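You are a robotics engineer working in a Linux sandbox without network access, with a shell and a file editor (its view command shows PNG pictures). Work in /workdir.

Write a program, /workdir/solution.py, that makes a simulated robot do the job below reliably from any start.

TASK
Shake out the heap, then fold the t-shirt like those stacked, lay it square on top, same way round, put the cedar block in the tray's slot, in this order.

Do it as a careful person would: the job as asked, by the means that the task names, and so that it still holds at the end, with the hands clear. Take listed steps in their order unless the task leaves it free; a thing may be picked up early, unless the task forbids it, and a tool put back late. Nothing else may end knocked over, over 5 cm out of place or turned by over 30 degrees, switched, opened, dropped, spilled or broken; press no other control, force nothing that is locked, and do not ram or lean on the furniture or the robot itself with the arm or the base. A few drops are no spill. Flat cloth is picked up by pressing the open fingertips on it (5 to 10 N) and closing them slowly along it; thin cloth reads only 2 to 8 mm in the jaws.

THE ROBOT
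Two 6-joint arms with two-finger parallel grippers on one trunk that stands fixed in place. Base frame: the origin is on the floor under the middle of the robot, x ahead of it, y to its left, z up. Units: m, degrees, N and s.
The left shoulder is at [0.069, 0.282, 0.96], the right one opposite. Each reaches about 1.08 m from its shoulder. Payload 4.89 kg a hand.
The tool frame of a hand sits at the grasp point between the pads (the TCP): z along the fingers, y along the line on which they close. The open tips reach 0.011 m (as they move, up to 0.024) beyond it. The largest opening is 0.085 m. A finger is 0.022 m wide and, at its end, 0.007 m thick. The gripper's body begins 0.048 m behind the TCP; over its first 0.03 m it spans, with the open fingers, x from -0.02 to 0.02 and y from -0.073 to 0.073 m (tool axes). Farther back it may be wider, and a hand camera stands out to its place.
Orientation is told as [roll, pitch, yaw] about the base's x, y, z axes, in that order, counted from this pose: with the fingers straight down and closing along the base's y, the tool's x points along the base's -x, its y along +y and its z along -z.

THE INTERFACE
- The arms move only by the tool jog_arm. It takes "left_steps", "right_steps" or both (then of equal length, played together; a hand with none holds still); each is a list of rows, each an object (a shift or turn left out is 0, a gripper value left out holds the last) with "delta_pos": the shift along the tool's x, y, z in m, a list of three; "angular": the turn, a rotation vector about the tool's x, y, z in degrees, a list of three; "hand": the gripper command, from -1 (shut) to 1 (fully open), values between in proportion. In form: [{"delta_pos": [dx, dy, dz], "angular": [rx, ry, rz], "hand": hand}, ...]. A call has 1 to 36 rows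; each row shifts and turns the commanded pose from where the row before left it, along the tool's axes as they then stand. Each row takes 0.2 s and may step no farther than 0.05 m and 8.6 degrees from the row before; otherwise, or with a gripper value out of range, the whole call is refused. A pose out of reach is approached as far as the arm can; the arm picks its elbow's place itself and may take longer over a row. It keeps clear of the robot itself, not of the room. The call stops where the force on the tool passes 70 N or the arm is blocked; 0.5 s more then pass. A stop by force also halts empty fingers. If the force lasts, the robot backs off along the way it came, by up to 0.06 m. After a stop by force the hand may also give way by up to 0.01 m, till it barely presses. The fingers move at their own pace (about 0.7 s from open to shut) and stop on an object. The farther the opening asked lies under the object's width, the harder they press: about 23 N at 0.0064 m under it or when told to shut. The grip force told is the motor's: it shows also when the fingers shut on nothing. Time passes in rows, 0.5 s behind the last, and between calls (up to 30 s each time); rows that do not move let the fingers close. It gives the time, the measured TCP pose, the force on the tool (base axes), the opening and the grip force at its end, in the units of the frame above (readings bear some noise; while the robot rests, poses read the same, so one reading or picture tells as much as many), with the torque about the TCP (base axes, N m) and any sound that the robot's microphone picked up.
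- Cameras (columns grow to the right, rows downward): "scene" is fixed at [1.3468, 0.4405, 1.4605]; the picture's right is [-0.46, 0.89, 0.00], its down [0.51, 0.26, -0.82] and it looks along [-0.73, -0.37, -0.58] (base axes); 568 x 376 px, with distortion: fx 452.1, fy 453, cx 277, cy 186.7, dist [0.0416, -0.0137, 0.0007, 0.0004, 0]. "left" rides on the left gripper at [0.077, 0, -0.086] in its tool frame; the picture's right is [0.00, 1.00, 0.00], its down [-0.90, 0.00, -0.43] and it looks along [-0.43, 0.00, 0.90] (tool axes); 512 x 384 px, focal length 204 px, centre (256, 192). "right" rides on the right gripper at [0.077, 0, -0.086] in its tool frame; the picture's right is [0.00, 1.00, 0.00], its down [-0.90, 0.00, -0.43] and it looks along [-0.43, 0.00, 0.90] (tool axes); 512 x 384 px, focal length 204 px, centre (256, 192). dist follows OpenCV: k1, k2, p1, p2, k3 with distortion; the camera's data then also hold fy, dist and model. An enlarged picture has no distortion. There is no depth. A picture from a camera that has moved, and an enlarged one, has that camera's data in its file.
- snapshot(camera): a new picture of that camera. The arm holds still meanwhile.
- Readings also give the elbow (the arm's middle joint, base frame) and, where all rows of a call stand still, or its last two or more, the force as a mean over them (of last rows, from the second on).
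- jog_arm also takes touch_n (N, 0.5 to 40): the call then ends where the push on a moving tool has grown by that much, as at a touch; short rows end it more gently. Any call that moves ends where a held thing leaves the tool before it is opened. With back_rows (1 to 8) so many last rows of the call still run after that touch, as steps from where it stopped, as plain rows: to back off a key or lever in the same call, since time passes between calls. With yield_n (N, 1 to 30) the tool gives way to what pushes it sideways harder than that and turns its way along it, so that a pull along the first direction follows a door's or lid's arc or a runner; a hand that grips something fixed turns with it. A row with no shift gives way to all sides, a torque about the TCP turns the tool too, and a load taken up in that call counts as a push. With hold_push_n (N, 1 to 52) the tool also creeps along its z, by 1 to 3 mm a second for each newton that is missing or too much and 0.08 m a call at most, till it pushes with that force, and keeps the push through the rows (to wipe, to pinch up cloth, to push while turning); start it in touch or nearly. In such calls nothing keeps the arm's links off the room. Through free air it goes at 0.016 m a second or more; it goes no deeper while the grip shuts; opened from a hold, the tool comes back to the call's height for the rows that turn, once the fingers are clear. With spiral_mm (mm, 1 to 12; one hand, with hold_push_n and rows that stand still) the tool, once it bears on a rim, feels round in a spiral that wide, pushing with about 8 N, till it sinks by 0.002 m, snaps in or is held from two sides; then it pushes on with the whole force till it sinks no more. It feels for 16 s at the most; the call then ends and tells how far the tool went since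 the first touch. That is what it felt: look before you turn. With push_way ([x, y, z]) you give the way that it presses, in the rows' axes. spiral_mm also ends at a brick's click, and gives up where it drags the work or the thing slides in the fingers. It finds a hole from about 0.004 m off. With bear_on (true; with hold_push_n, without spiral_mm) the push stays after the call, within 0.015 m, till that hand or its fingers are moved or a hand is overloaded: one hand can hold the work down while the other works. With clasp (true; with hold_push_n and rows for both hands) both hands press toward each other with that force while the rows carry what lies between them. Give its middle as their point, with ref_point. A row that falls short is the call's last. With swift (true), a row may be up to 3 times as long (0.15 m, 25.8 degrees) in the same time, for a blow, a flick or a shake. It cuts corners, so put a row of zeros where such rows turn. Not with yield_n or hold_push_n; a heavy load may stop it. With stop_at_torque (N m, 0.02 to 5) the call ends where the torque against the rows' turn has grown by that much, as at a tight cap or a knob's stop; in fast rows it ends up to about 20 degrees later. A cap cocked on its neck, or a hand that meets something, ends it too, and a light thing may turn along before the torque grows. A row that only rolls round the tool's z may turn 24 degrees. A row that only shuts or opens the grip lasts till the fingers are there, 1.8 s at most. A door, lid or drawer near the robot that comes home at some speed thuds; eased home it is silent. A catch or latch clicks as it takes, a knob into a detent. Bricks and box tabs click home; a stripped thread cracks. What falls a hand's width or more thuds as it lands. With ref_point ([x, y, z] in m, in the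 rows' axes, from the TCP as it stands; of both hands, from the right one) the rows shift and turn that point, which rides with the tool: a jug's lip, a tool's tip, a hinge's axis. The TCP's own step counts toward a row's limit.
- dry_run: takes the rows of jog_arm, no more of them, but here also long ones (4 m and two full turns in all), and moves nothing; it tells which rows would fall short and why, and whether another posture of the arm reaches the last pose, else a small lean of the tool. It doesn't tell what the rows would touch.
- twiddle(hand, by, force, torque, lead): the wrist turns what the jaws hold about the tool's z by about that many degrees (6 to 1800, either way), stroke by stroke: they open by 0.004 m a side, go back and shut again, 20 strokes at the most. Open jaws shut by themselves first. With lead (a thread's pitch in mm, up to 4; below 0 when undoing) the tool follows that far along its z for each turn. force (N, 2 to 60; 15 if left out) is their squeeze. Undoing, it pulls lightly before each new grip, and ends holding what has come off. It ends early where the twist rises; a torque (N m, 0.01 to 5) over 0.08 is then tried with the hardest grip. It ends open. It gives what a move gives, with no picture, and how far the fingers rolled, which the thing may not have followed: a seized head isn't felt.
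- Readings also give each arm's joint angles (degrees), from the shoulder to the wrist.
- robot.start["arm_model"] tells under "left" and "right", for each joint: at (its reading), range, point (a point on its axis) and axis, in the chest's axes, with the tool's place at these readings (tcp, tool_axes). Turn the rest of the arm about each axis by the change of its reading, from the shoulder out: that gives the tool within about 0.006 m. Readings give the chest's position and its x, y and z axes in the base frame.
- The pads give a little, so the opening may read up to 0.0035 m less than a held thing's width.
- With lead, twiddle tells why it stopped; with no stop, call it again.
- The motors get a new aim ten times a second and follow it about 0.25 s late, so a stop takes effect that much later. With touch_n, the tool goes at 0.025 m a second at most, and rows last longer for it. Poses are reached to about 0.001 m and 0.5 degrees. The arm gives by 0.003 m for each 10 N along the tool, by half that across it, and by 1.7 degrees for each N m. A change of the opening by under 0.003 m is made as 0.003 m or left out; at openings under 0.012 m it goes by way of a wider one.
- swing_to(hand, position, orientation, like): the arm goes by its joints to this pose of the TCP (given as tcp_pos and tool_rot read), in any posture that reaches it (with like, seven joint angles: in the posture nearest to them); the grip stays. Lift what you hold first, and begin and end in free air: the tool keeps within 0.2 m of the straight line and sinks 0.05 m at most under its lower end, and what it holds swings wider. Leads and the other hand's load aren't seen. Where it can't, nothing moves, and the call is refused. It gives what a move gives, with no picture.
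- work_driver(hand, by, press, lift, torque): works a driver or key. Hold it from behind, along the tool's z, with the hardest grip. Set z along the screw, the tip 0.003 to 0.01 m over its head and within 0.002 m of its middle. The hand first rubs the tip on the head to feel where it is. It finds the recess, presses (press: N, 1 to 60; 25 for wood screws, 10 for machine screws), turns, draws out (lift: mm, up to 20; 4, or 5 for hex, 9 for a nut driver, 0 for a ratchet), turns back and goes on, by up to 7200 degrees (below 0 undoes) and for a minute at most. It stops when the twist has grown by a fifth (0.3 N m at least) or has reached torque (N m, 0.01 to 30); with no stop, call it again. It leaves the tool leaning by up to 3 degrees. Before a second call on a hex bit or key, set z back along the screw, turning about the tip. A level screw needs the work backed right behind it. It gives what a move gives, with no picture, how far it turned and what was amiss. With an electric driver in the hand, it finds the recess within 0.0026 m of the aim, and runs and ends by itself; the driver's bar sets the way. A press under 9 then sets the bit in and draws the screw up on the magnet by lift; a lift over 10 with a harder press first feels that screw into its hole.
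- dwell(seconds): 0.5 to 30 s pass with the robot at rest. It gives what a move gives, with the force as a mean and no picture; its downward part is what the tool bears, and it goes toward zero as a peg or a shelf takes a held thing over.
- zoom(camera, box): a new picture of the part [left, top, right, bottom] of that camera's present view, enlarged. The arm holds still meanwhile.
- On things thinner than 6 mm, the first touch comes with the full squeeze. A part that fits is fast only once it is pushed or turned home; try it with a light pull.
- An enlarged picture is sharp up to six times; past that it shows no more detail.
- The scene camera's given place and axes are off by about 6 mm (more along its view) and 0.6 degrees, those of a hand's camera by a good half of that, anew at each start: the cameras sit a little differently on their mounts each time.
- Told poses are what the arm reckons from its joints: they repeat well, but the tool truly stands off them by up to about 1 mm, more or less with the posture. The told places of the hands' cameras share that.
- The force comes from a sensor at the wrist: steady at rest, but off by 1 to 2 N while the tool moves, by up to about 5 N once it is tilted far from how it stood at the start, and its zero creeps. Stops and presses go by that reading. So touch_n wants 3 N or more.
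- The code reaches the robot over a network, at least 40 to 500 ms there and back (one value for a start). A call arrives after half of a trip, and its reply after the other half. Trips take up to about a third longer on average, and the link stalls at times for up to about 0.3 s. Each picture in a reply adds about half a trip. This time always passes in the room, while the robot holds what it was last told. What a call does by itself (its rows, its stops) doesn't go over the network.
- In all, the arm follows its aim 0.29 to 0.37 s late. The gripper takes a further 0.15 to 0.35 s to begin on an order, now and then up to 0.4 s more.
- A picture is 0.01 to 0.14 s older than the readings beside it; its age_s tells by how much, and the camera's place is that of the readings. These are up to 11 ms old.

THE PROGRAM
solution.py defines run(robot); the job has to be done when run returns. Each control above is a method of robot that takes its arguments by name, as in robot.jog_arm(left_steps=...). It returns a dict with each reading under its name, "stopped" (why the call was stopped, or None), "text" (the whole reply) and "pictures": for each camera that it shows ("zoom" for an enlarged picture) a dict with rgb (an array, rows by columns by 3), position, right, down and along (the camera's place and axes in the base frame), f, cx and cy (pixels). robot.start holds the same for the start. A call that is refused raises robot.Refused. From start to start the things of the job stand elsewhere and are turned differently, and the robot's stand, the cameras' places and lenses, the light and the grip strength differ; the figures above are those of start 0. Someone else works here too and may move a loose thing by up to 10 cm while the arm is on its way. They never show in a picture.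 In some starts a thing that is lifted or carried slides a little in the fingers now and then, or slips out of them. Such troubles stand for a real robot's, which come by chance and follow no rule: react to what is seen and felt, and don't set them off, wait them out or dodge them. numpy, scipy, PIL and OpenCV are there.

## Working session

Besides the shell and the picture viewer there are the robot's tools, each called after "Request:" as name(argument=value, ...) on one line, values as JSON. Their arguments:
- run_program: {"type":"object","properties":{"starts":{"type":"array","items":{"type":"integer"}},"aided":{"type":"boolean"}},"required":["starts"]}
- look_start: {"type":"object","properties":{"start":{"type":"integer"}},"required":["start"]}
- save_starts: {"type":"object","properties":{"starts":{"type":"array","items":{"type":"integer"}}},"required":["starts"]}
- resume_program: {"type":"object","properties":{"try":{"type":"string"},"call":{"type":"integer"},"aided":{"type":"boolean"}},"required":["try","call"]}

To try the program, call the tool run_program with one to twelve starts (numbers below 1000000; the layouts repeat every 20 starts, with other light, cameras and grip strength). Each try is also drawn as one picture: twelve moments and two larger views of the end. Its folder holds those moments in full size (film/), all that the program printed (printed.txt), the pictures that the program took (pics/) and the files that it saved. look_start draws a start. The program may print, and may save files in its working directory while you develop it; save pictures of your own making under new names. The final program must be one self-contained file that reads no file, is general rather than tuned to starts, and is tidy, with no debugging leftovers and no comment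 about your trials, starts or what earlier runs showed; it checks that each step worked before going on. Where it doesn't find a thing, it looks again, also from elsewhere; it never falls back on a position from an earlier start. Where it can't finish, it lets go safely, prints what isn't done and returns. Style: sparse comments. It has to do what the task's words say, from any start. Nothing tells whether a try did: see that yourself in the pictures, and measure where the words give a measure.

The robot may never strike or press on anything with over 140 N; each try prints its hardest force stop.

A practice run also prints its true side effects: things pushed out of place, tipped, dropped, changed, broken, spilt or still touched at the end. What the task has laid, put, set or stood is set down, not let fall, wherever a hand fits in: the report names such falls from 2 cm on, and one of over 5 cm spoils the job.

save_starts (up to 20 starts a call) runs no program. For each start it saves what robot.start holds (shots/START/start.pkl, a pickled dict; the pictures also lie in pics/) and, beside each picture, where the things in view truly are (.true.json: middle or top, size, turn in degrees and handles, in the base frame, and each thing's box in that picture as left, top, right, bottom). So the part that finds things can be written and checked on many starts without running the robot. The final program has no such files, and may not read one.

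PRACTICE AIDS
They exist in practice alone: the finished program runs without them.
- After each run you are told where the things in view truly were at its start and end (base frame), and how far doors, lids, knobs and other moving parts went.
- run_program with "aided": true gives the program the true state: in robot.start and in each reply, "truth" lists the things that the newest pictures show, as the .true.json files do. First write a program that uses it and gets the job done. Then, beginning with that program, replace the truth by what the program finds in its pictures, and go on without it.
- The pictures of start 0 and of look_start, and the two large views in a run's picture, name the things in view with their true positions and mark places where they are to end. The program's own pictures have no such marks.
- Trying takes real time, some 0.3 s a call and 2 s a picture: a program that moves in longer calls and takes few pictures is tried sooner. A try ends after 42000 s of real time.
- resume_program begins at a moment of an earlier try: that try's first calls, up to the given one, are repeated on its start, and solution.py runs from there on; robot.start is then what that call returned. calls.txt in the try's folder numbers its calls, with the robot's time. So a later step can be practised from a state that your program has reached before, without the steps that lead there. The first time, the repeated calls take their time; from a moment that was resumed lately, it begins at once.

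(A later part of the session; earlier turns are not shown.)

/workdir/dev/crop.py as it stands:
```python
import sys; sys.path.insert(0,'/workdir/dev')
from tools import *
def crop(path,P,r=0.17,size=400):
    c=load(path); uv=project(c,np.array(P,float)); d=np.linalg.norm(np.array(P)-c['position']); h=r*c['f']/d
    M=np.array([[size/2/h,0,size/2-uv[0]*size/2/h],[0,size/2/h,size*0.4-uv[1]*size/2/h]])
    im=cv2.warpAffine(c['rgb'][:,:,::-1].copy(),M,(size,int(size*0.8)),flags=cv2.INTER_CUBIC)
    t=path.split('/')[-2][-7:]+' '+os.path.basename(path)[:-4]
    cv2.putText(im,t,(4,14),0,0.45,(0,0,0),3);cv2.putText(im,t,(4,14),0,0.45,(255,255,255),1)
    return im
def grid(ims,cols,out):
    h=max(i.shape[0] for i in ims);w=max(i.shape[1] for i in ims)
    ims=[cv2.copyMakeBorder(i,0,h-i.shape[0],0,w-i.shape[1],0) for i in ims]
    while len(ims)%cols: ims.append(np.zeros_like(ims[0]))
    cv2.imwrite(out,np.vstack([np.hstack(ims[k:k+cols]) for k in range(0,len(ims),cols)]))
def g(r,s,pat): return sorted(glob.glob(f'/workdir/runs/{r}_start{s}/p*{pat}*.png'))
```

```bash
cd /workdir && cat solution.py
```

```text
"""Shake out a t-shirt, fold it, lay it on the pile and put the cedar block in the tray's slot."""
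import itertools
import math

import cv2
import numpy as np
from scipy import ndimage
from scipy.spatial.transform import Rotation

HANDS = ('left', 'right')
SIDE = {'left': 1.0, 'right': -1.0}
OTHER = {'left': 'right', 'right': 'left'}
DOWN = np.diag([-1.0, 1.0, -1.0])
MAX_GAP = 0.085
UP = np.array([0.0, 0.0, 1.0])
SLOT, WALL = np.array([0.228, 0.068]), 0.006
BLOCK = np.array([0.07, 0.032, 0.02])
ATTEMPTS = 5


class Trouble(Exception):
    """A step did not come off."""


class Missed(Trouble):
    """A grip did not take hold; nothing has been moved."""


class Lost(Trouble):
    """A thing is nowhere to be seen."""


def vec(*v):
    return np.array(v, float)


def unit(v):
    v = np.asarray(v, float)
    return v / (np.linalg.norm(v) + 1e-12)


def at(xy, z):
    return vec(xy[0], xy[1], z)


def axes(turn):
    """Columns: the x and y axes of a frame on the table that is turned by so many degrees."""
    c, s = math.cos(math.radians(turn)), math.sin(math.radians(turn))
    return np.array([[c, -s], [s, c]])


def heading(v):
    return math.degrees(math.atan2(v[1], v[0]))


def rpy(roll=0.0, pitch=0.0, yaw=0.0):
    return Rotation.from_euler('xyz', [roll, pitch, yaw], degrees=True).as_matrix() @ DOWN


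def aim(yaw=0.0, lean=0.0, roll=0.0):
    """Fingers leaning from straight down towards the heading yaw; roll tips them along their closing line."""
    return rpy(roll, -lean, yaw)


def tip_length(gap):
    """How far the fingertips stand beyond the TCP at this opening."""
    return math.sqrt(0.0575 ** 2 - (gap / 2 - 0.0055) ** 2) - 0.033


def clip_pose(hand, tilt, lean):
    """Jaws closing along x like a clip on an edge; the hand leans outwards and its fingers tilt ahead."""
    return Rotation.from_euler('y', -tilt, degrees=True).as_matrix() @ aim(-90 * SIDE[hand], lean)


def joints(hand, position, R):
    """The shoulder, the elbow and the three wrist joints at this pose."""
    shoulder, wrist = vec(0.06, 0.42 * SIDE[hand], 0.96), position - 0.242 * R[:, 2]
    dx, dy, _ = wrist - shoulder
    swing = math.atan2(dy, dx) + SIDE[hand] * math.asin(0.127 / math.hypot(dx, dy))
    lateral = vec(-math.sin(swing), math.cos(swing), 0)
    second = wrist - 0.1 * unit(np.cross(R[:, 2], lateral))
    first = second + 0.127 * SIDE[hand] * lateral
    span, way = np.linalg.norm(first - shoulder), unit(first - shoulder)
    along = min(0.425, (0.425 ** 2 - 0.392 ** 2 + span ** 2) / (2 * span))
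    elbow = shoulder + along * way + math.sqrt(0.425 ** 2 - along ** 2) * np.cross(way, lateral)
    return [shoulder, elbow, first, second, wrist]


def reaches(hand, position, R):
    """Whether the arm gets to this pose with some bend left in its elbow."""
    shoulder, _, first, _, _ = joints(hand, position, R)
    return np.linalg.norm(first - shoulder) < 0.806


def overreach(position, R):
    """How far the wrist stands out towards the tall things at the back of the table, on the right."""
    x, y, z = position - 0.242 * R[:, 2]
    return max(0.0, x + z - 2.06) if y < -0.12 else 0.0


def bulk(hand, position, R):
    """Balls that cover the forearm and the hand, as rows of centre and radius."""
    line = joints(hand, position, R)[1:] + [position - 0.09 * R[:, 2]]
    links = np.vstack([np.linspace(a, b, n) for a, b, n in zip(line, line[1:], (9, 3, 3, 4))])
    parts = np.array([(0, 0, 0.01), (0, 0.03, -0.03), (0, -0.03, -0.03), (0, 0.04, -0.07), (0, -0.04, -0.07), (0.075, 0, -0.09)])
    return np.vstack([np.c_[links, np.full(len(links), 0.05)], np.c_[position + parts @ R.T, np.full(len(parts), 0.025)]])


def clearance(a, b):
    return (np.linalg.norm(a[..., None, :3] - b[..., None, :, :3], axis=-1) - a[..., None, 3] - b[..., None, :, 3]).min()


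def tcp(tip, R):
    """The pose that puts the middle between the fingertips at this point."""
    return tip - 0.024 * R[:, 2], R


def postures(routes, yaws, least_lean=0, room=0.02):
    """For each hand a rotation near its yaw, leaning only about the closing line, with which the
    fingertips can follow their route while the arms keep apart."""
    options = []
    for hand, route in routes.items():
        radial = heading(route[0][:2] - vec(0.06, 0.42 * SIDE[hand]))
        options.append([])
        for turn, lean in itertools.product(range(-75, 76, 15), range(least_lean or -35, 41, 5)):
            R = aim(yaws[hand] + turn, lean)
            if abs(yaws[hand] + turn - radial) < 168 and all(reaches(hand, *tcp(p, R)) for p in route):
                cost = abs(lean - least_lean) + 2 * max(0, abs(lean) - 30) + abs(turn) + turn ** 2 / 60
                cost += 2000 * max(overreach(*tcp(p, R)) for p in route)
                options[-1].append((cost, R, np.array([bulk(hand, *tcp(p, R)) for p in route])))
    for choice in sorted(itertools.product(*options), key=lambda c: sum(option[0] for option in c)):
        if len(choice) == 1 or clearance(choice[0][2], choice[1][2]) > room:
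            return {hand: option[1] for hand, option in zip(routes, choice)}
    raise Trouble('a point is out of reach')


def turn_between(a, b):
    return Rotation.from_matrix(a.T @ b).as_rotvec(degrees=True)


class Path:
    """Rows of poses and openings for both hands, played in as few calls as possible."""

    def __init__(self, bot, swift=False):
        self.bot, self.swift = bot, swift
        self.start = {h: (bot.pos(h), bot.rot(h), None) for h in HANDS}
        self.rows = []
        self.used = set()

    def end(self, hand):
        return (self.rows[-1] if self.rows else self.start)[hand]

    def to(self, goals, speed=0.24, gaps=None, rows=1, ease=False):
        """Straight move; goals maps a hand to (position, rotation), either of which may be None."""
        gaps = gaps or {}
        step = min(speed * 0.2, 0.145 if self.swift else 0.049)
        turn = min(25.0 if self.swift else 8.4, max(8.4, step * 170))
        peak = 1.5 if ease else 1.0
        legs = {}
        for h in HANDS:
            p, R, _ = self.end(h)
            q, Q = goals.get(h, (None, None))
            shift = np.zeros(3) if q is None else q - p
            w = np.zeros(3) if Q is None else turn_between(R, Q)
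            legs[h] = (p, R, shift, w)
            rows = max(rows, math.ceil(peak * np.linalg.norm(shift) / step - 1e-6),
                       math.ceil(peak * np.linalg.norm(w) / turn - 1e-6))
        self.used |= set(goals) | set(gaps)
        for i in range(1, rows + 1):
            t = i / rows
            t = t * t * (3 - 2 * t) if ease else t
            self.rows.append({h: (p + t * shift, R @ Rotation.from_rotvec(t * w, degrees=True).as_matrix(), gaps.get(h))
                              for h, (p, R, shift, w) in legs.items()})
        return self

    def room(self, first=0):
        """How near the arms come to each other from this row on."""
        return min(clearance(*(bulk(h, *row[h][:2]) for h in HANDS)) for row in self.rows[first:])

    def passes(self, first=0):
        """Whether the arms get past each other from this row on; where it is close, the robot is asked."""
        rows = self.rows[::-1 - len(self.rows) // 37][::-1]
        return self.room(first) > 0.05 or 'meet the other arm' not in self.bot.call('dry_run', **self.steps(self.start, rows))['text']

    def dodge(self, goals, **kw):
        """Move the hands together if the arms stay apart that way, else one after the other."""
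        first, tried = len(self.rows), []
        singly = [{h: goal} for h, goal in goals.items()]
        for order in ([goals], singly, singly[::-1]):
            del self.rows[first:]
            for part in order:
                self.to(part, **kw)
            if self.room(first) > 0.012 and self.passes(first):
                return self
            tried.append((self.room(first), self.rows[first:]))
        self.rows[first:] = max(tried, key=lambda t: t[0])[1]
        return self

    def by(self, shifts, **kw):
        return self.to({h: (self.end(h)[0] + d, None) for h, d in shifts.items()}, **kw)

    def wait(self, rows, gaps=None):
        return self.to({}, rows=rows, gaps=gaps)

    def steps(self, last, rows):
        """These rows as the robot takes them: each in the tool's axes of the one before."""
        steps = {h: [] for h in self.used or HANDS}
        for before, row in zip([last] + rows, rows):
            for h in steps:
                (p, R, _), (q, Q, gap) = before[h], row[h]
                step = {'delta_pos': (R.T @ (q - p)).tolist(), 'angular': turn_between(R, Q).tolist()}
                if gap is not None:
                    step['hand'] = float(np.clip(2 * gap / MAX_GAP - 1, -1, 1))
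                steps[h].append(step)
        return {h + '_steps': s for h, s in steps.items()}

    def play(self, **options):
        """Tells whether the hands arrived."""
        if self.swift:
            options['swift'] = True
        for i in range(0, len(self.rows), 36):
            steps = self.steps(self.rows[i - 1] if i else self.start, self.rows[i:i + 36])
            if self.bot.call('jog_arm', **steps, **options)['stopped']:
                return False
        return all(np.linalg.norm(self.bot.pos(h) - self.end(h)[0]) < 0.015 for h in self.used)


class Bot:
    def __init__(self, robot):
        self.robot = robot
        self.state = robot.start

    def call(self, name, **args):
        try:
            reply = getattr(self.robot, name)(**args)
        except self.robot.Refused as refusal:
            raise Trouble('a move was refused: %s' % refusal) from refusal
        if 'left_tcp_pos' in reply:
            self.state = reply
        return reply

    def pos(self, hand):
        return np.array(self.state[hand + '_tcp_pos'], float)

    def rot(self, hand):
        return rpy(*self.state[hand + '_tool_rot'])

    def gap(self, hand):
        return self.state[hand + '_finger_gap']

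    def force(self, hand):
        return np.array(self.state[hand + '_force'], float)

    def picture(self, camera):
        return self.call('snapshot', camera=camera)['pictures'][camera]

    def path(self, swift=False):
        return Path(self, swift)


class Plan:
    """A picture redrawn from above on a level plane; rows run along x, columns along y."""

    def __init__(self, pic, z, low=(0.4, -0.6), high=(1.12, 0.85), res=0.002):
        self.low, self.res, self.eye = vec(*low), res, vec(*pic['position'])
        self.xy = np.stack(np.meshgrid(*(np.arange(a, b, res) for a, b in zip(low, high)), indexing='ij'), -1)
        rays = np.dstack([self.xy, np.full(self.xy.shape[:2], z)]) - self.eye
        depth = np.maximum(rays @ vec(*pic['along']), 1e-3)
        u = pic['cx'] - 0.5 + pic['f'] * (rays @ vec(*pic['right'])) / depth
        v = pic['cy'] - 0.5 + pic['f'] * (rays @ vec(*pic['down'])) / depth
        rgb = pic['rgb'].astype(np.float32)
        levels = cv2.remap(rgb, u.astype(np.float32), v.astype(np.float32), cv2.INTER_LINEAR, borderMode=cv2.BORDER_REPLICATE)
        logs = np.log(levels + 4)
        self.pictured = (u > 0) & (v > 0) & (u < rgb.shape[1] - 1) & (v < rgb.shape[0] - 1)
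        self.light = logs[..., 1]
        hue = cv2.GaussianBlur(logs[..., ::2] - logs[..., 1:2], (0, 0), 0.8)
        bright = self.brighter_half(self.pictured)
        self.tint = hue - np.median(hue[bright], axis=0)
        self.seen = self.pictured & (self.light > np.median(self.light[bright]) - 1.1)
        # In glaring light the table's red runs over, and then its green; such levels are only lower bounds.
        over = levels[..., :2] > 247
        wood = self.seen & (over[..., 0] | (hue[..., 0] > 0.05)) & (np.abs(self.tint[..., 1]) < 0.2)
        for k in range(2):
            if over[bright, k].mean() > 0.2 and (wood & ~over[..., k]).any():
                self.tint[..., k] = hue[..., k] - np.median(hue[self.brighter_half(wood & ~over[..., k]), k])
        lost = np.maximum(self.tint * (-1, 1), 0) * over
        self.tint += lost * (1, -1)
        self.light = self.light + lost[..., 1]

    def brighter_half(self, mask):
        return mask & (self.light >= np.median(self.light[mask]))

    def read(self, image, points):
        cells = np.moveaxis((np.asarray(points) - self.low) / self.res, -1, 0)
        return ndimage.map_coordinates(image, cells, order=1, mode='nearest')

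    def share(self, tint):
        """How much of this tint each cell has: 0 on the bare table, 1 on the thing."""
        return self.tint @ tint / (tint @ tint)

    def like(self, tint):
        share = self.share(tint)
        stray = np.linalg.norm(self.tint - share[..., None] * tint, axis=-1)
        return self.pictured & (share > 0.5) & (stray < 0.1 + 0.3 * share * np.linalg.norm(tint))

    def patches(self, mask, least):
        mask = ndimage.binary_fill_holes(ndimage.binary_opening(mask, iterations=2))
        labels, count = ndimage.label(mask)
        sizes = np.bincount(labels.ravel())[1:] * self.res ** 2
        return [Patch(self, labels == k + 1) for k in np.argsort(-sizes) if sizes[k] >= least]


class Patch:
    """One connected region of a plan."""

    def __init__(self, plan, mask):
        self.plan, self.mask = plan, mask
        self.points = plan.xy[mask]
        self.area = len(self.points) * plan.res ** 2
        self.middle = self.points.mean(0)
        self.tint = np.median(plan.tint[mask], axis=0)
        rim = max(cv2.findContours(mask.astype(np.uint8), cv2.RETR_EXTERNAL, cv2.CHAIN_APPROX_NONE)[0], key=len)
        self.rim = plan.low + rim[:, 0, ::-1] * plan.res
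        self._field = None

    def outside(self, points):
        """Signed distance from the outline, negative within."""
        if self._field is None:
            self._field = signed_distance(self.mask) * self.plan.res
        return lookup(self._field, (points - self.plan.low) / self.plan.res)

    def box(self):
        """Middle, size and turn of the rectangle that fits best; the turn lies within 45 degrees of x."""
        def fit(turn):
            low, high = np.percentile(self.rim @ axes(turn), [8, 92], axis=0)
            local = self.rim @ axes(turn)
            return np.minimum(np.abs(np.maximum(low - local, local - high).max(1)), 0.008).mean(), low, high

        turn = min(np.arange(-45, 45, 0.5), key=lambda t: fit(t)[0])
        _, low, high = fit(turn)
        return axes(turn) @ (low + high) / 2, high - low + self.plan.res, turn

    def extent(self, frame):
        """Lowest and highest coordinates of the patch in this frame."""
        return np.percentile(self.points @ frame, [0.3, 99.7], axis=0)

    def edge(self, point, out, span=0.04):
        """The outermost point of the patch on the line through this point."""
        line = point + np.arange(-span, span, 0.001)[:, None] * out
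        within = np.flatnonzero(self.outside(line) < 0)
        if not len(within):
            raise Trouble('an edge of the cloth is not where it was expected')
        return line[within[-1]]
< truncated lines 354-1017 >
...t, out, 0.08) - (inset + deeper) * out
            flaps[h] = (point, (point - spine) @ out - (width + 0.005), height, heading(along))
        onward = {h: [self.arc(point, radius, -out, height, share) for share in (0.3, 0.6, 1.0)]
                  + [at(point - (2 * radius + 0.04) * out, self.table + 0.025)] for h, (point, radius, height, _) in flaps.items()}
        roll = Rotation.from_rotvec(SIDE[hand] * 45 * at(along, 0), degrees=True).as_matrix()
        self.fold_over(flaps, -out, lambda h, R: R if h == hand else roll @ R, gap=0.032 + deeper, least_lean=15, onward=onward)
        pic = self.hover(hand, lie.origin + 0.02 * along + half * out, 0.28, self.let_go([hand], -out).by({hand: 0.06 * UP}))
        for most in (0.035, 0.028, 0.018):
            patch = self.cloth(pic, 0.012)
            over = self.overhang(lie, patch, hand, (0.06, 0.1, 0.14)) + 0.008 if patch else np.zeros(3)
            excess = (over.max() + over.mean()) / 2
            if excess < 0.004 or not self.holds(OTHER[hand]):
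                break
            shift = np.clip(over[0] - over[2], 0, 0.012) * along - min(1.8 * excess, most) * out
            self.bot.path().by({OTHER[hand]: at(shift, 0)}, speed=0.1).play()
            pic = self.bot.picture(hand)
        self.retire(self.let_go([OTHER[hand]], -out))

    def fold_in_half(self, turn, deeper):
        patch, frame = self.look(), axes(turn)
        (top, _), (bottom, _) = patch.extent(frame)
        local = patch.points @ frame
        sides = np.percentile(local[local[:, 0] > bottom - 0.04 - deeper, 1], [99, 1])
        fold = top + self.pile_size[0] - 0.005
        flaps = {}
        for h in HANDS:
            across = sides.mean() + SIDE[h] * max(0.042, np.ptp(sides) / 2 - 0.027)
            point = patch.edge(frame @ (bottom, across), frame[:, 0]) - (0.027 + deeper) * frame[:, 0]
            flaps[h] = (point, point @ frame[:, 0] - fold, 0.034, turn - 75 * SIDE[h])
        self.fold_over(flaps, -frame[:, 0], lambda h, R: turned(clip_pose(h, 40, 28), turn),
                       gap=0.04 + deeper, thickness=0.004, least_lean=25)
        self.retire(self.let_go(HANDS, -frame[:, 0]))

    def check_strip(self, lie):
        patch = self.look(0.01)
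        sides = np.column_stack([self.overhang(lie, patch, h, (0.06, 0.1, 0.14, 0.19, 0.27, 0.34)) for h in HANDS])
        if sides.max() > 0.022 or sides.sum(1).max() > 0.02 or sides[:4].sum(1).mean() < -0.032 or sides.sum(1).min() < -0.065:
            raise Trouble('the side folds did not come out straight')

    def check_square(self, turn):
        patch = self.look(0.015)
        size = np.ptp(patch.extent(axes(turn)), axis=0)
        if np.abs(size - self.pile_size).max() > 0.035 or patch.area < 0.8 * size.prod():
            raise Trouble('the cross fold did not come out square')

    def fold(self, lie):
        """Fold the sides in and the hem up to the collar; gives the heading of the folded shirt."""
        turn = heading(lie.frame[:, 0])
        persist(self.fold_side, lie, 'left', 0.0, 0.022)
        persist(self.fold_side, lie, 'right', 0.008, 0.017)
        self.check_strip(lie)
        persist(self.fold_in_half, turn)
        self.check_square(turn)
        return turn

    # Stacking

    def slide_tray(self, shift):
        """Take the slot's outer wall and slide the tray over the table."""
        bot, (centre, turn) = self.bot, self.slot
        grip, R = tcp(at(centre - (SLOT[1] + WALL) / 2 * axes(turn)[:, 1], self.table + 0.009), aim(turn))
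        bot.path(True).to({'left': (grip + 0.13 * UP, R)}, speed=0.5, gaps={'left': 0.028}).wait(1).to({'left': (grip + 0.02 * UP, R)}).play()
        try:
            if bot.path().to({'left': (grip, R)}, speed=0.025).play(touch_n=6):
                bot.path().wait(1, {'left': 0.0}).play()
                if bot.gap('left') > 0.003:
                    self.tray_home = centre if self.tray_home is None else self.tray_home
                    bot.path().by({'left': at(shift, 0)}, speed=0.1, ease=True).play()
                    moved = (bot.pos('left') - grip)[:2]
                    self.slot, self.pile = (centre + moved, turn), (self.pile[0] + moved, self.pile[1])
        finally:
            bot.path().wait(1, {'left': 0.022}).by({'left': 0.16 * UP}).play()

    def over_pile(self, middle, turn, ahead, height, half, tilt):
        return {h: tcp(at(middle + axes(turn) @ (ahead, SIDE[h] * half), self.pile_top + height),
                       turned(clip_pose(h, tilt, 25), turn)) for h in HANDS}

    def draw_tray_near(self):
        """Bring the pile within reach of both hands."""
        beside = self.look(0.015).rim[:, 1].max() + 0.02
        for _ in range(5):
            self.find_pile()
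            (middle, turn), (centre, slot_turn) = self.pile, self.slot
            corners = centre + (SLOT / 2 + WALL) * np.array([(1, -1), (-1, -1)]) @ axes(slot_turn).T
            sideways = min(0.0, beside - corners[:, 1].min())
            for back in np.arange(0, max(middle[0] - self.edge - 0.075, 0.001), 0.005):
                shift = vec(-back, sideways)
                if reaches('right', *self.over_pile(middle + shift, turn, self.pile_size[0] / 2 + 0.015, 0.19, 0.046, 62)['right']):
                    break
            if np.linalg.norm(shift) < 0.018:
                return
            self.slide_tray(shift)
        raise Trouble('the tray could not be drawn near')

    def return_tray(self):
        if self.tray_home is None:
            return
        for _ in range(5):
            self.find_slot()
            shift = self.tray_home - self.slot[0]
            if np.linalg.norm(shift) < 0.02:
                self.tray_home = None
                return
            self.slide_tray(shift)
        raise Trouble('the tray is not back in its place')

    def take_closed_edge(self, turn, depth):
        """Clip the folded shirt's closed edge through all its layers; gives the shirt's middle."""
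        frame = axes(turn)
        for least_gap in (0.004, 0.004, 0.0, 0.0):
            patch = self.look(0.015)
            local = patch.points @ frame
            middle = frame @ (patch.extent(frame)[:, 0].mean(), local[:, 1].mean())
            half = max(0.044, np.ptp(np.percentile(local[local[:, 0] > middle @ frame[:, 0] + 0.03, 1], [2, 98])) / 2 - 0.035)
            edges = [patch.edge(middle + frame @ (0.1, SIDE[h] * half), frame[:, 0]) for h in HANDS]
            ahead = (np.mean(edges, axis=0) - middle) @ frame[:, 0]
            spots = {h: (middle + frame @ (ahead - depth, SIDE[h] * half), frame[:, 0], turn - 90 * SIDE[h]) for h in HANDS}
            try:
                self.pinch(spots, gap=depth + 0.017, thickness=0.004, least_lean=25, least_gap=least_gap)
                return middle
            except Missed as miss:
                print('Gripping again:', miss)
        raise Trouble('the hands got no hold of the folded t-shirt')

    def stack(self, turn, depth=0.033):
        """Lift the shirt by its closed edge, so that it turns front up, and drag it flat onto the pile."""
        bot, middle = self.bot, self.take_closed_edge(turn, depth)
        half, reach = self.span() / 2, self.pile_size[0] / 2
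        path = bot.path(True).by(both(vec(-0.03, 0, 0.08)), speed=0.25)
        path.to(self.over_pile(middle, turn, -0.03, 0.25, half, 40), speed=0.34)
        path.to(self.over_pile(*self.pile, 0.03, 0.25, half, 55), speed=0.34, ease=True)
        path.to(self.over_pile(*self.pile, reach + 0.012, 0.218 - depth, half, 62), speed=0.2)
        self.carry(path.wait(1).to(self.over_pile(*self.pile, depth - 0.008 - reach, 0.022, half, 45), speed=0.25))
        back = at(-axes(self.pile[1])[:, 0], 0)
        path = bot.path(True).wait(1, both(0.04)).by(both((depth + 0.022) * back + 0.015 * UP), speed=0.08)
        self.retire(path.by(both(0.02 * back + 0.1 * UP)))

    def stack_fault(self):
        """How far the shirt on the pile is off, as a share of what is allowed."""
        (middle, turn), height = self.pile, self.pile_top + 0.012 - self.table
        right = self.look(height)
        above, left = (self.cloth(self.hover('left', middle + (0.02, aside), 0.3), height) for aside in (0.0, 0.26))
        if above is None or left is None:
            return math.inf
        frame = axes(turn)
        rim = (above.rim - middle) @ frame
        low, high = np.percentile(rim, [12, 88], axis=0)
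        printed = (above.points[above.plan.share(self.tint)[above.mask] < 0.4] - middle) @ frame
        if len(printed) < 40:
            return math.inf
        chest = np.median(printed, axis=0) - (rim[:, 0].max() - Tee.PRINT[0], (low[1] + high[1]) / 2)
        # Seen from aside, what hangs down the pile seems to stick out.
        hanging = vec((left.rim - middle).dot(frame[:, 1]).max(), (middle - right.rim).dot(frame[:, 1]).max()) - self.pile_size[1] / 2
        faults = (np.abs(np.r_[low, high] - np.r_[-self.pile_size, self.pile_size] / 2).max() / 0.025,
                  np.abs(high - low - self.pile_size).max() / 0.025,
                  (np.ptp(rim, axis=0) - self.pile_size).max() / 0.024,
                  np.maximum(low - rim, rim - high).max() / 0.017,
                  np.abs(chest / (0.03, 0.014)).max(),
                  hanging.max() / 0.04)
        return max(faults)

    def clear_tray(self):
        """Put the shirt back on the table if a hand holds it or it lies on the tray, and the tray in its place."""
        self.put_down()
        for _ in range(3 if self.tray_home is not None else 0):
            if self.look().rim[:, 1].max() < self.slot[0][1] - SLOT[1] / 2:
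                break
            patch = self.cloth(self.hover('left', self.slot[0] + (0, 0.1), 0.38), self.pile_top - self.table)
            if patch:
                spots, height = {'left': (patch.deepest(), None, 0.0)}, self.pile_top + 0.05 - self.table
                persist(lambda deeper: self.pinch(spots, gap=0.05 + deeper, feel_from=height))
                self.put_down()
        self.retire()
        self.return_tray()

    def do_shirt(self):
        for attempt in range(ATTEMPTS):
            try:
                turn = self.fold(self.shake_out(fresh=attempt == 0))
                self.draw_tray_near()
                self.stack(turn)
                if self.stack_fault() < 1:
                    return
                if attempt == ATTEMPTS - 1:
                    print('Not done: the t-shirt lies less neatly than asked.')
                    return
                raise Trouble('it does not lie neatly on the pile')
            except Lost:
                raise
            except Trouble as trouble:
                print('Starting over with the t-shirt:', trouble)
                self.clear_tray()
        raise Trouble('the t-shirt could not be folded and stacked neatly')

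    # The block

    def locate_block(self, hand, near):
        found = find_block(Plan(self.hover(hand, near, 0.22), self.table + BLOCK[2] - 0.003))
        return found if found and np.linalg.norm(found[0] - near) < 0.2 else None

    def search_block(self):
        for pic in self.views():
            found = find_block(Plan(pic, self.table + BLOCK[2] - 0.005))
            if found:
                return found[0]
        raise Trouble('the cedar block is not in sight')

    def in_slot(self, middle, turn):
        centre, slot_turn = self.slot
        corners = middle + (BLOCK[:2] / 2 * np.array([(1, 1), (1, -1), (-1, 1), (-1, -1)])) @ axes(turn).T
        return (np.abs((corners - centre) @ axes(slot_turn)) < SLOT / 2 + 0.002).all()

    def move_block(self, hand, middle, turn, target, target_turn):
        """The left hand takes the block by its ends, to keep clear of the pile; the right one by its sides."""
        bot = self.bot
        offset, width = (90, BLOCK[0]) if hand == 'left' else (0, BLOCK[1])
        gap, turn = min(MAX_GAP, width + 0.03), (turn + 90) % 180 - 90
        R = postures({hand: [at(middle, self.table + z) for z in (0, 0.1)]}, {hand: turn + offset})[hand]
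        grip = at(middle, self.table + 0.005) - tip_length(width) * R[:, 2]
        path = bot.path(True).dodge({hand: (grip + 0.1 * UP, R), **self.aside(OTHER[hand])}, speed=0.4, gaps={hand: gap})
        path.wait(1).to({hand: (grip + 0.025 * UP, R)}).play()
        bot.path().to({hand: (grip, R)}, speed=0.025).play(touch_n=5)
        bot.path().wait(1, {hand: width - 0.02}).play()
        if width - 0.016 < bot.gap(hand) < width + 0.008:
            R = turned(R, target_turn - turn)
            down = at(target, self.table + 0.002) - tip_length(width) * R[:, 2]
            path = bot.path().by({hand: 0.032 * UP}, speed=0.15)
            if path.to({hand: (at(down, path.end(hand)[0][2]), R)}, speed=0.2, ease=True).play():
                bot.path().to({hand: (down, R)}, speed=0.025).play(touch_n=3.5)
        bot.path().wait(1, {hand: gap}).by({hand: 0.14 * UP}).play()

    def clear_block(self):
        """Move the block aside if it lies where the shirt is to be spread."""
        found = find_block(Plan(next(self.views()), self.table + BLOCK[2] - 0.005))
        if found and -0.255 < found[0][1] - self.line < 0:
            self.bot.path(True).to(self.aside('left'), speed=0.5).play()
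            found = self.locate_block('right', found[0])
            if found:
                self.move_block('right', *found, vec(self.edge + 0.12, self.line - 0.32), 0.0)

    def place_block(self):
        for _ in range(9):
            middle = self.search_block()
            hand = 'left' if reaches('left', at(middle, self.table + 0.13), aim()) else 'right'
            if hand == 'left':
                self.find_slot()
            found = self.locate_block(hand, middle)
            if found is None:
                continue
            if self.in_slot(*found):
                return
            self.move_block(hand, *found, *(self.slot if hand == 'left' else (vec(self.edge + 0.14, self.line), 0.0)))
        raise Trouble('the cedar block would not go into the slot')

    def give_up(self):
        """Let go of what is held and leave the tray where it stood."""
        try:
            self.put_down()
            self.retire()
            self.return_tray()
            self.retire()
        except Trouble as trouble:
            print('Could not tidy up:', trouble)


def run(robot):
    job = Job(Bot(robot))
    steps = [('looking over the table', job.survey),
             ('shaking out, folding and stacking the t-shirt', job.do_shirt),
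             ('sliding the tray back', job.return_tray),
             ('putting the cedar block in the slot', job.place_block),
             ('taking the hands away', job.retire)]
    for k, (_, step) in enumerate(steps):
        try:
            step()
        except Exception as trouble:
            job.give_up()
            print('Stopped, as %s. Not done: %s.' % (trouble, '; '.join(name for name, _ in steps[k:])))
            return
    print('The t-shirt is on the pile and the cedar block in the slot.')
```

View /workdir/dev/a.png

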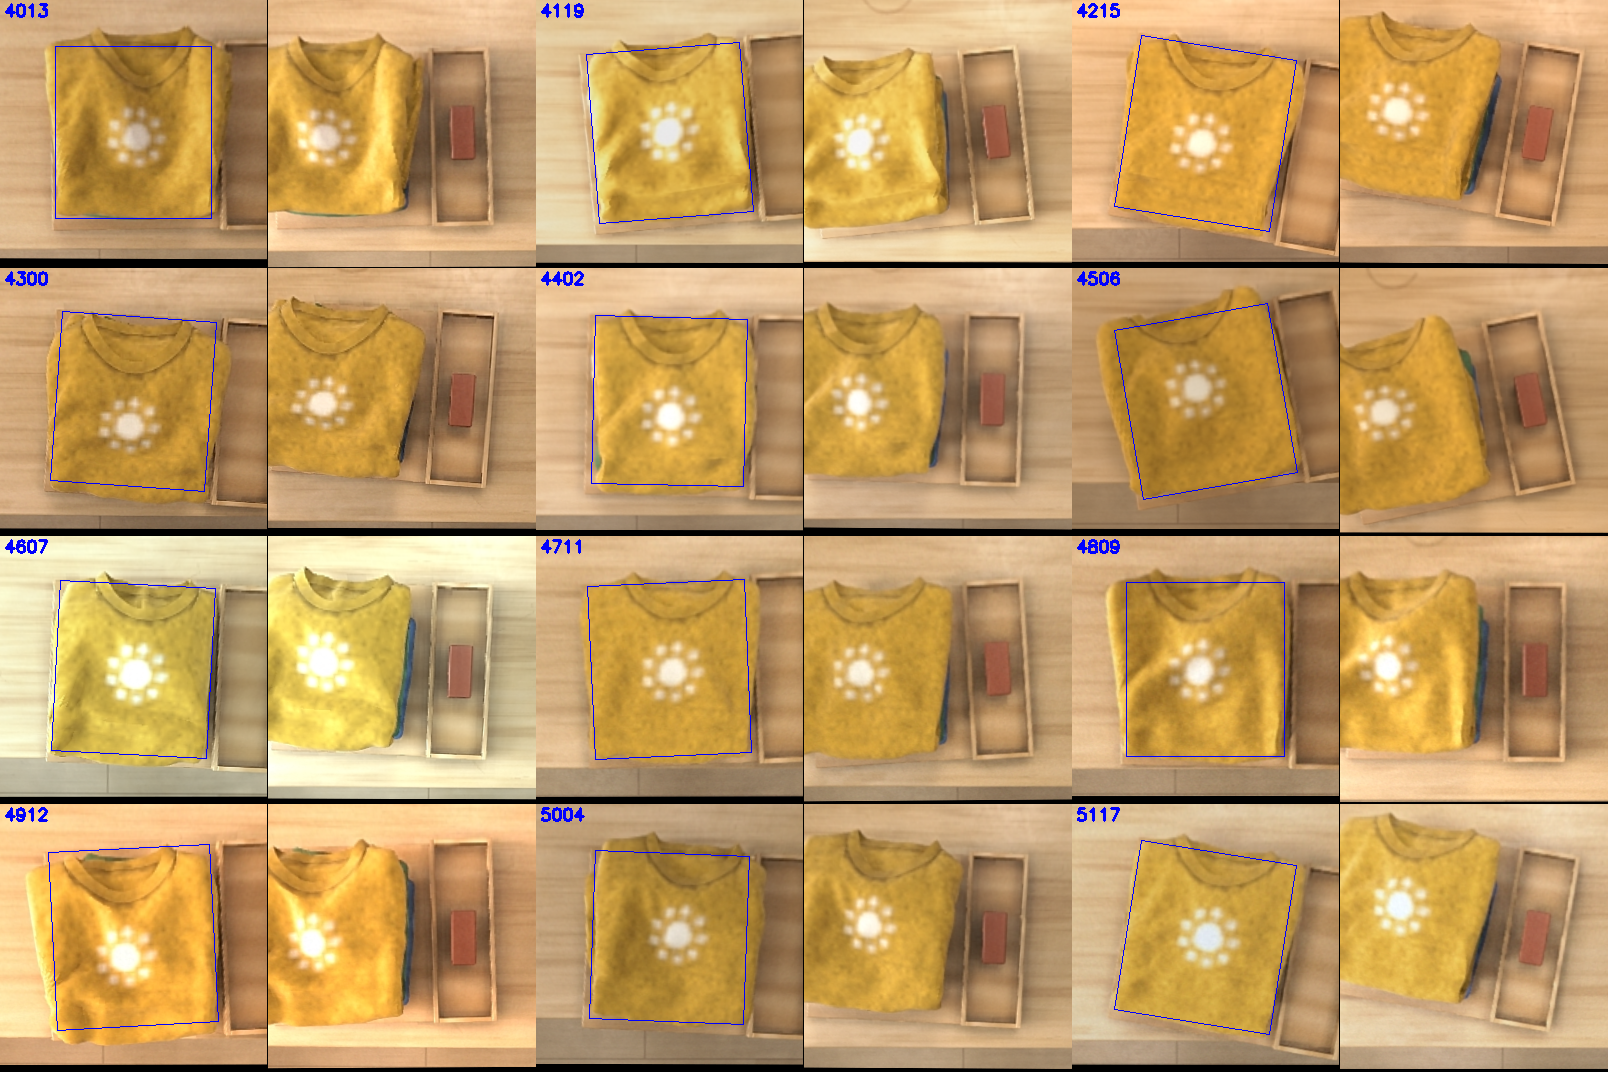

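```bash
cd /workdir/dev && cat t42.py; python3 t42.py; ls /workdir/runs | tail -30; ls /workdir/runs/025_start5004
```

```text
from crop import *
import sys, importlib.util
sp=importlib.util.spec_from_file_location('s','/workdir/solution.py'); S=importlib.util.module_from_spec(sp); sp.loader.exec_module(S)
class B:
    def __init__(s,pics): s.pics=pics
for d in sorted(glob.glob('/workdir/runs/02[3-9]_*')):
    fs=sorted(glob.glob(d+'/pics/*_left.png')); cs=[load(f) for f in fs]
    ks=[i for i in range(2,len(cs)) if abs(cs[i]['position'][1]-cs[i-1]['position'][1]-0.26)<0.025 and cs[i]['position'][2]<1.27 and cs[i-1]['position'][2]<1.27 and cs[i]['position'][1]>0.5]
    first=S.Plan(cs[1],0.85); near=first.seen&(first.xy[...,0]>0.6)&(first.xy[...,0]<1.0)
    th=first.patches(near&(np.linalg.norm(first.tint,axis=-1)>0.3),0.012); heap=min(th[:3],key=lambda t:abs(t.middle[1])); pile=next(t for t in th if t is not heap)
    for k in ks:
        j=max(i for i in range(k-1) if cs[i]['position'][2]<1.27 and cs[i]['position'][1]>0.25)
        job=S.Job(None); job.tint,job.pile_tint,job.pile_top,job.pile=heap.tint,pile.tint,0.919,(np.zeros(2),0)
        job.hover=lambda *a:cs[j]; job.find_pile()
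        job.look=lambda h:job.cloth(cs[k-2],h); it=iter([cs[k-1],cs[k]]); job.hover=lambda *a:next(it)
        got={}
        def tr(fr,ev,arg):
            if fr.f_code.co_name!='stack_fault': return
            def loc(fr,ev,arg):
                if ev=='return': got.update(fr.f_locals)
                return loc
            return loc
        sys.settrace(tr); job.stack_fault(); sys.settrace(None)
        print(d[-9:],round(max(got['faults']),2),end='; ')
start2000 0.53; start2001 0.61; start2002 0.71; start2003 0.79; start2004 0.5; start2005 0.84; start2006 0.74; start2007 0.62; start2008 0.59; start2009 0.53; start2010 0.73; start2011 0.72; start2012 0.8; start2013 0.9; start2014 0.69; start2015 1.08; start2016 0.67; start2017 0.62; start2018 0.61; start2019 0.59; start3100 0.85; start3207 0.62; start3313 1.42; start3313 1.23; start3418 0.76; start4013 0.52; start4119 0.78; start4215 0.55; start4300 0.67; start4402 0.55; start4506 0.79; start4607 0.76; start4711 0.57; start4809 0.51; start4912 0.75; start5004 0.55; start5117 0.71; 023_start2006
023_start2007
023_start2008
023_start2009
023_start2010
023_start2011
024_start2012
024_start2013
024_start2014
024_start2015
024_start2016
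024_start2017
024_start2018
024_start2019
024_start3100
024_start3207
024_start3313
024_start3418
025_start4013
025_start4119
025_start4215
025_start4300
025_start4402
025_start4506
025_start4607
025_start4711
025_start4809
025_start4912
025_start5004
025_start5117
calls.txt
film
film.png
pics
printed.txt
solution.py
```

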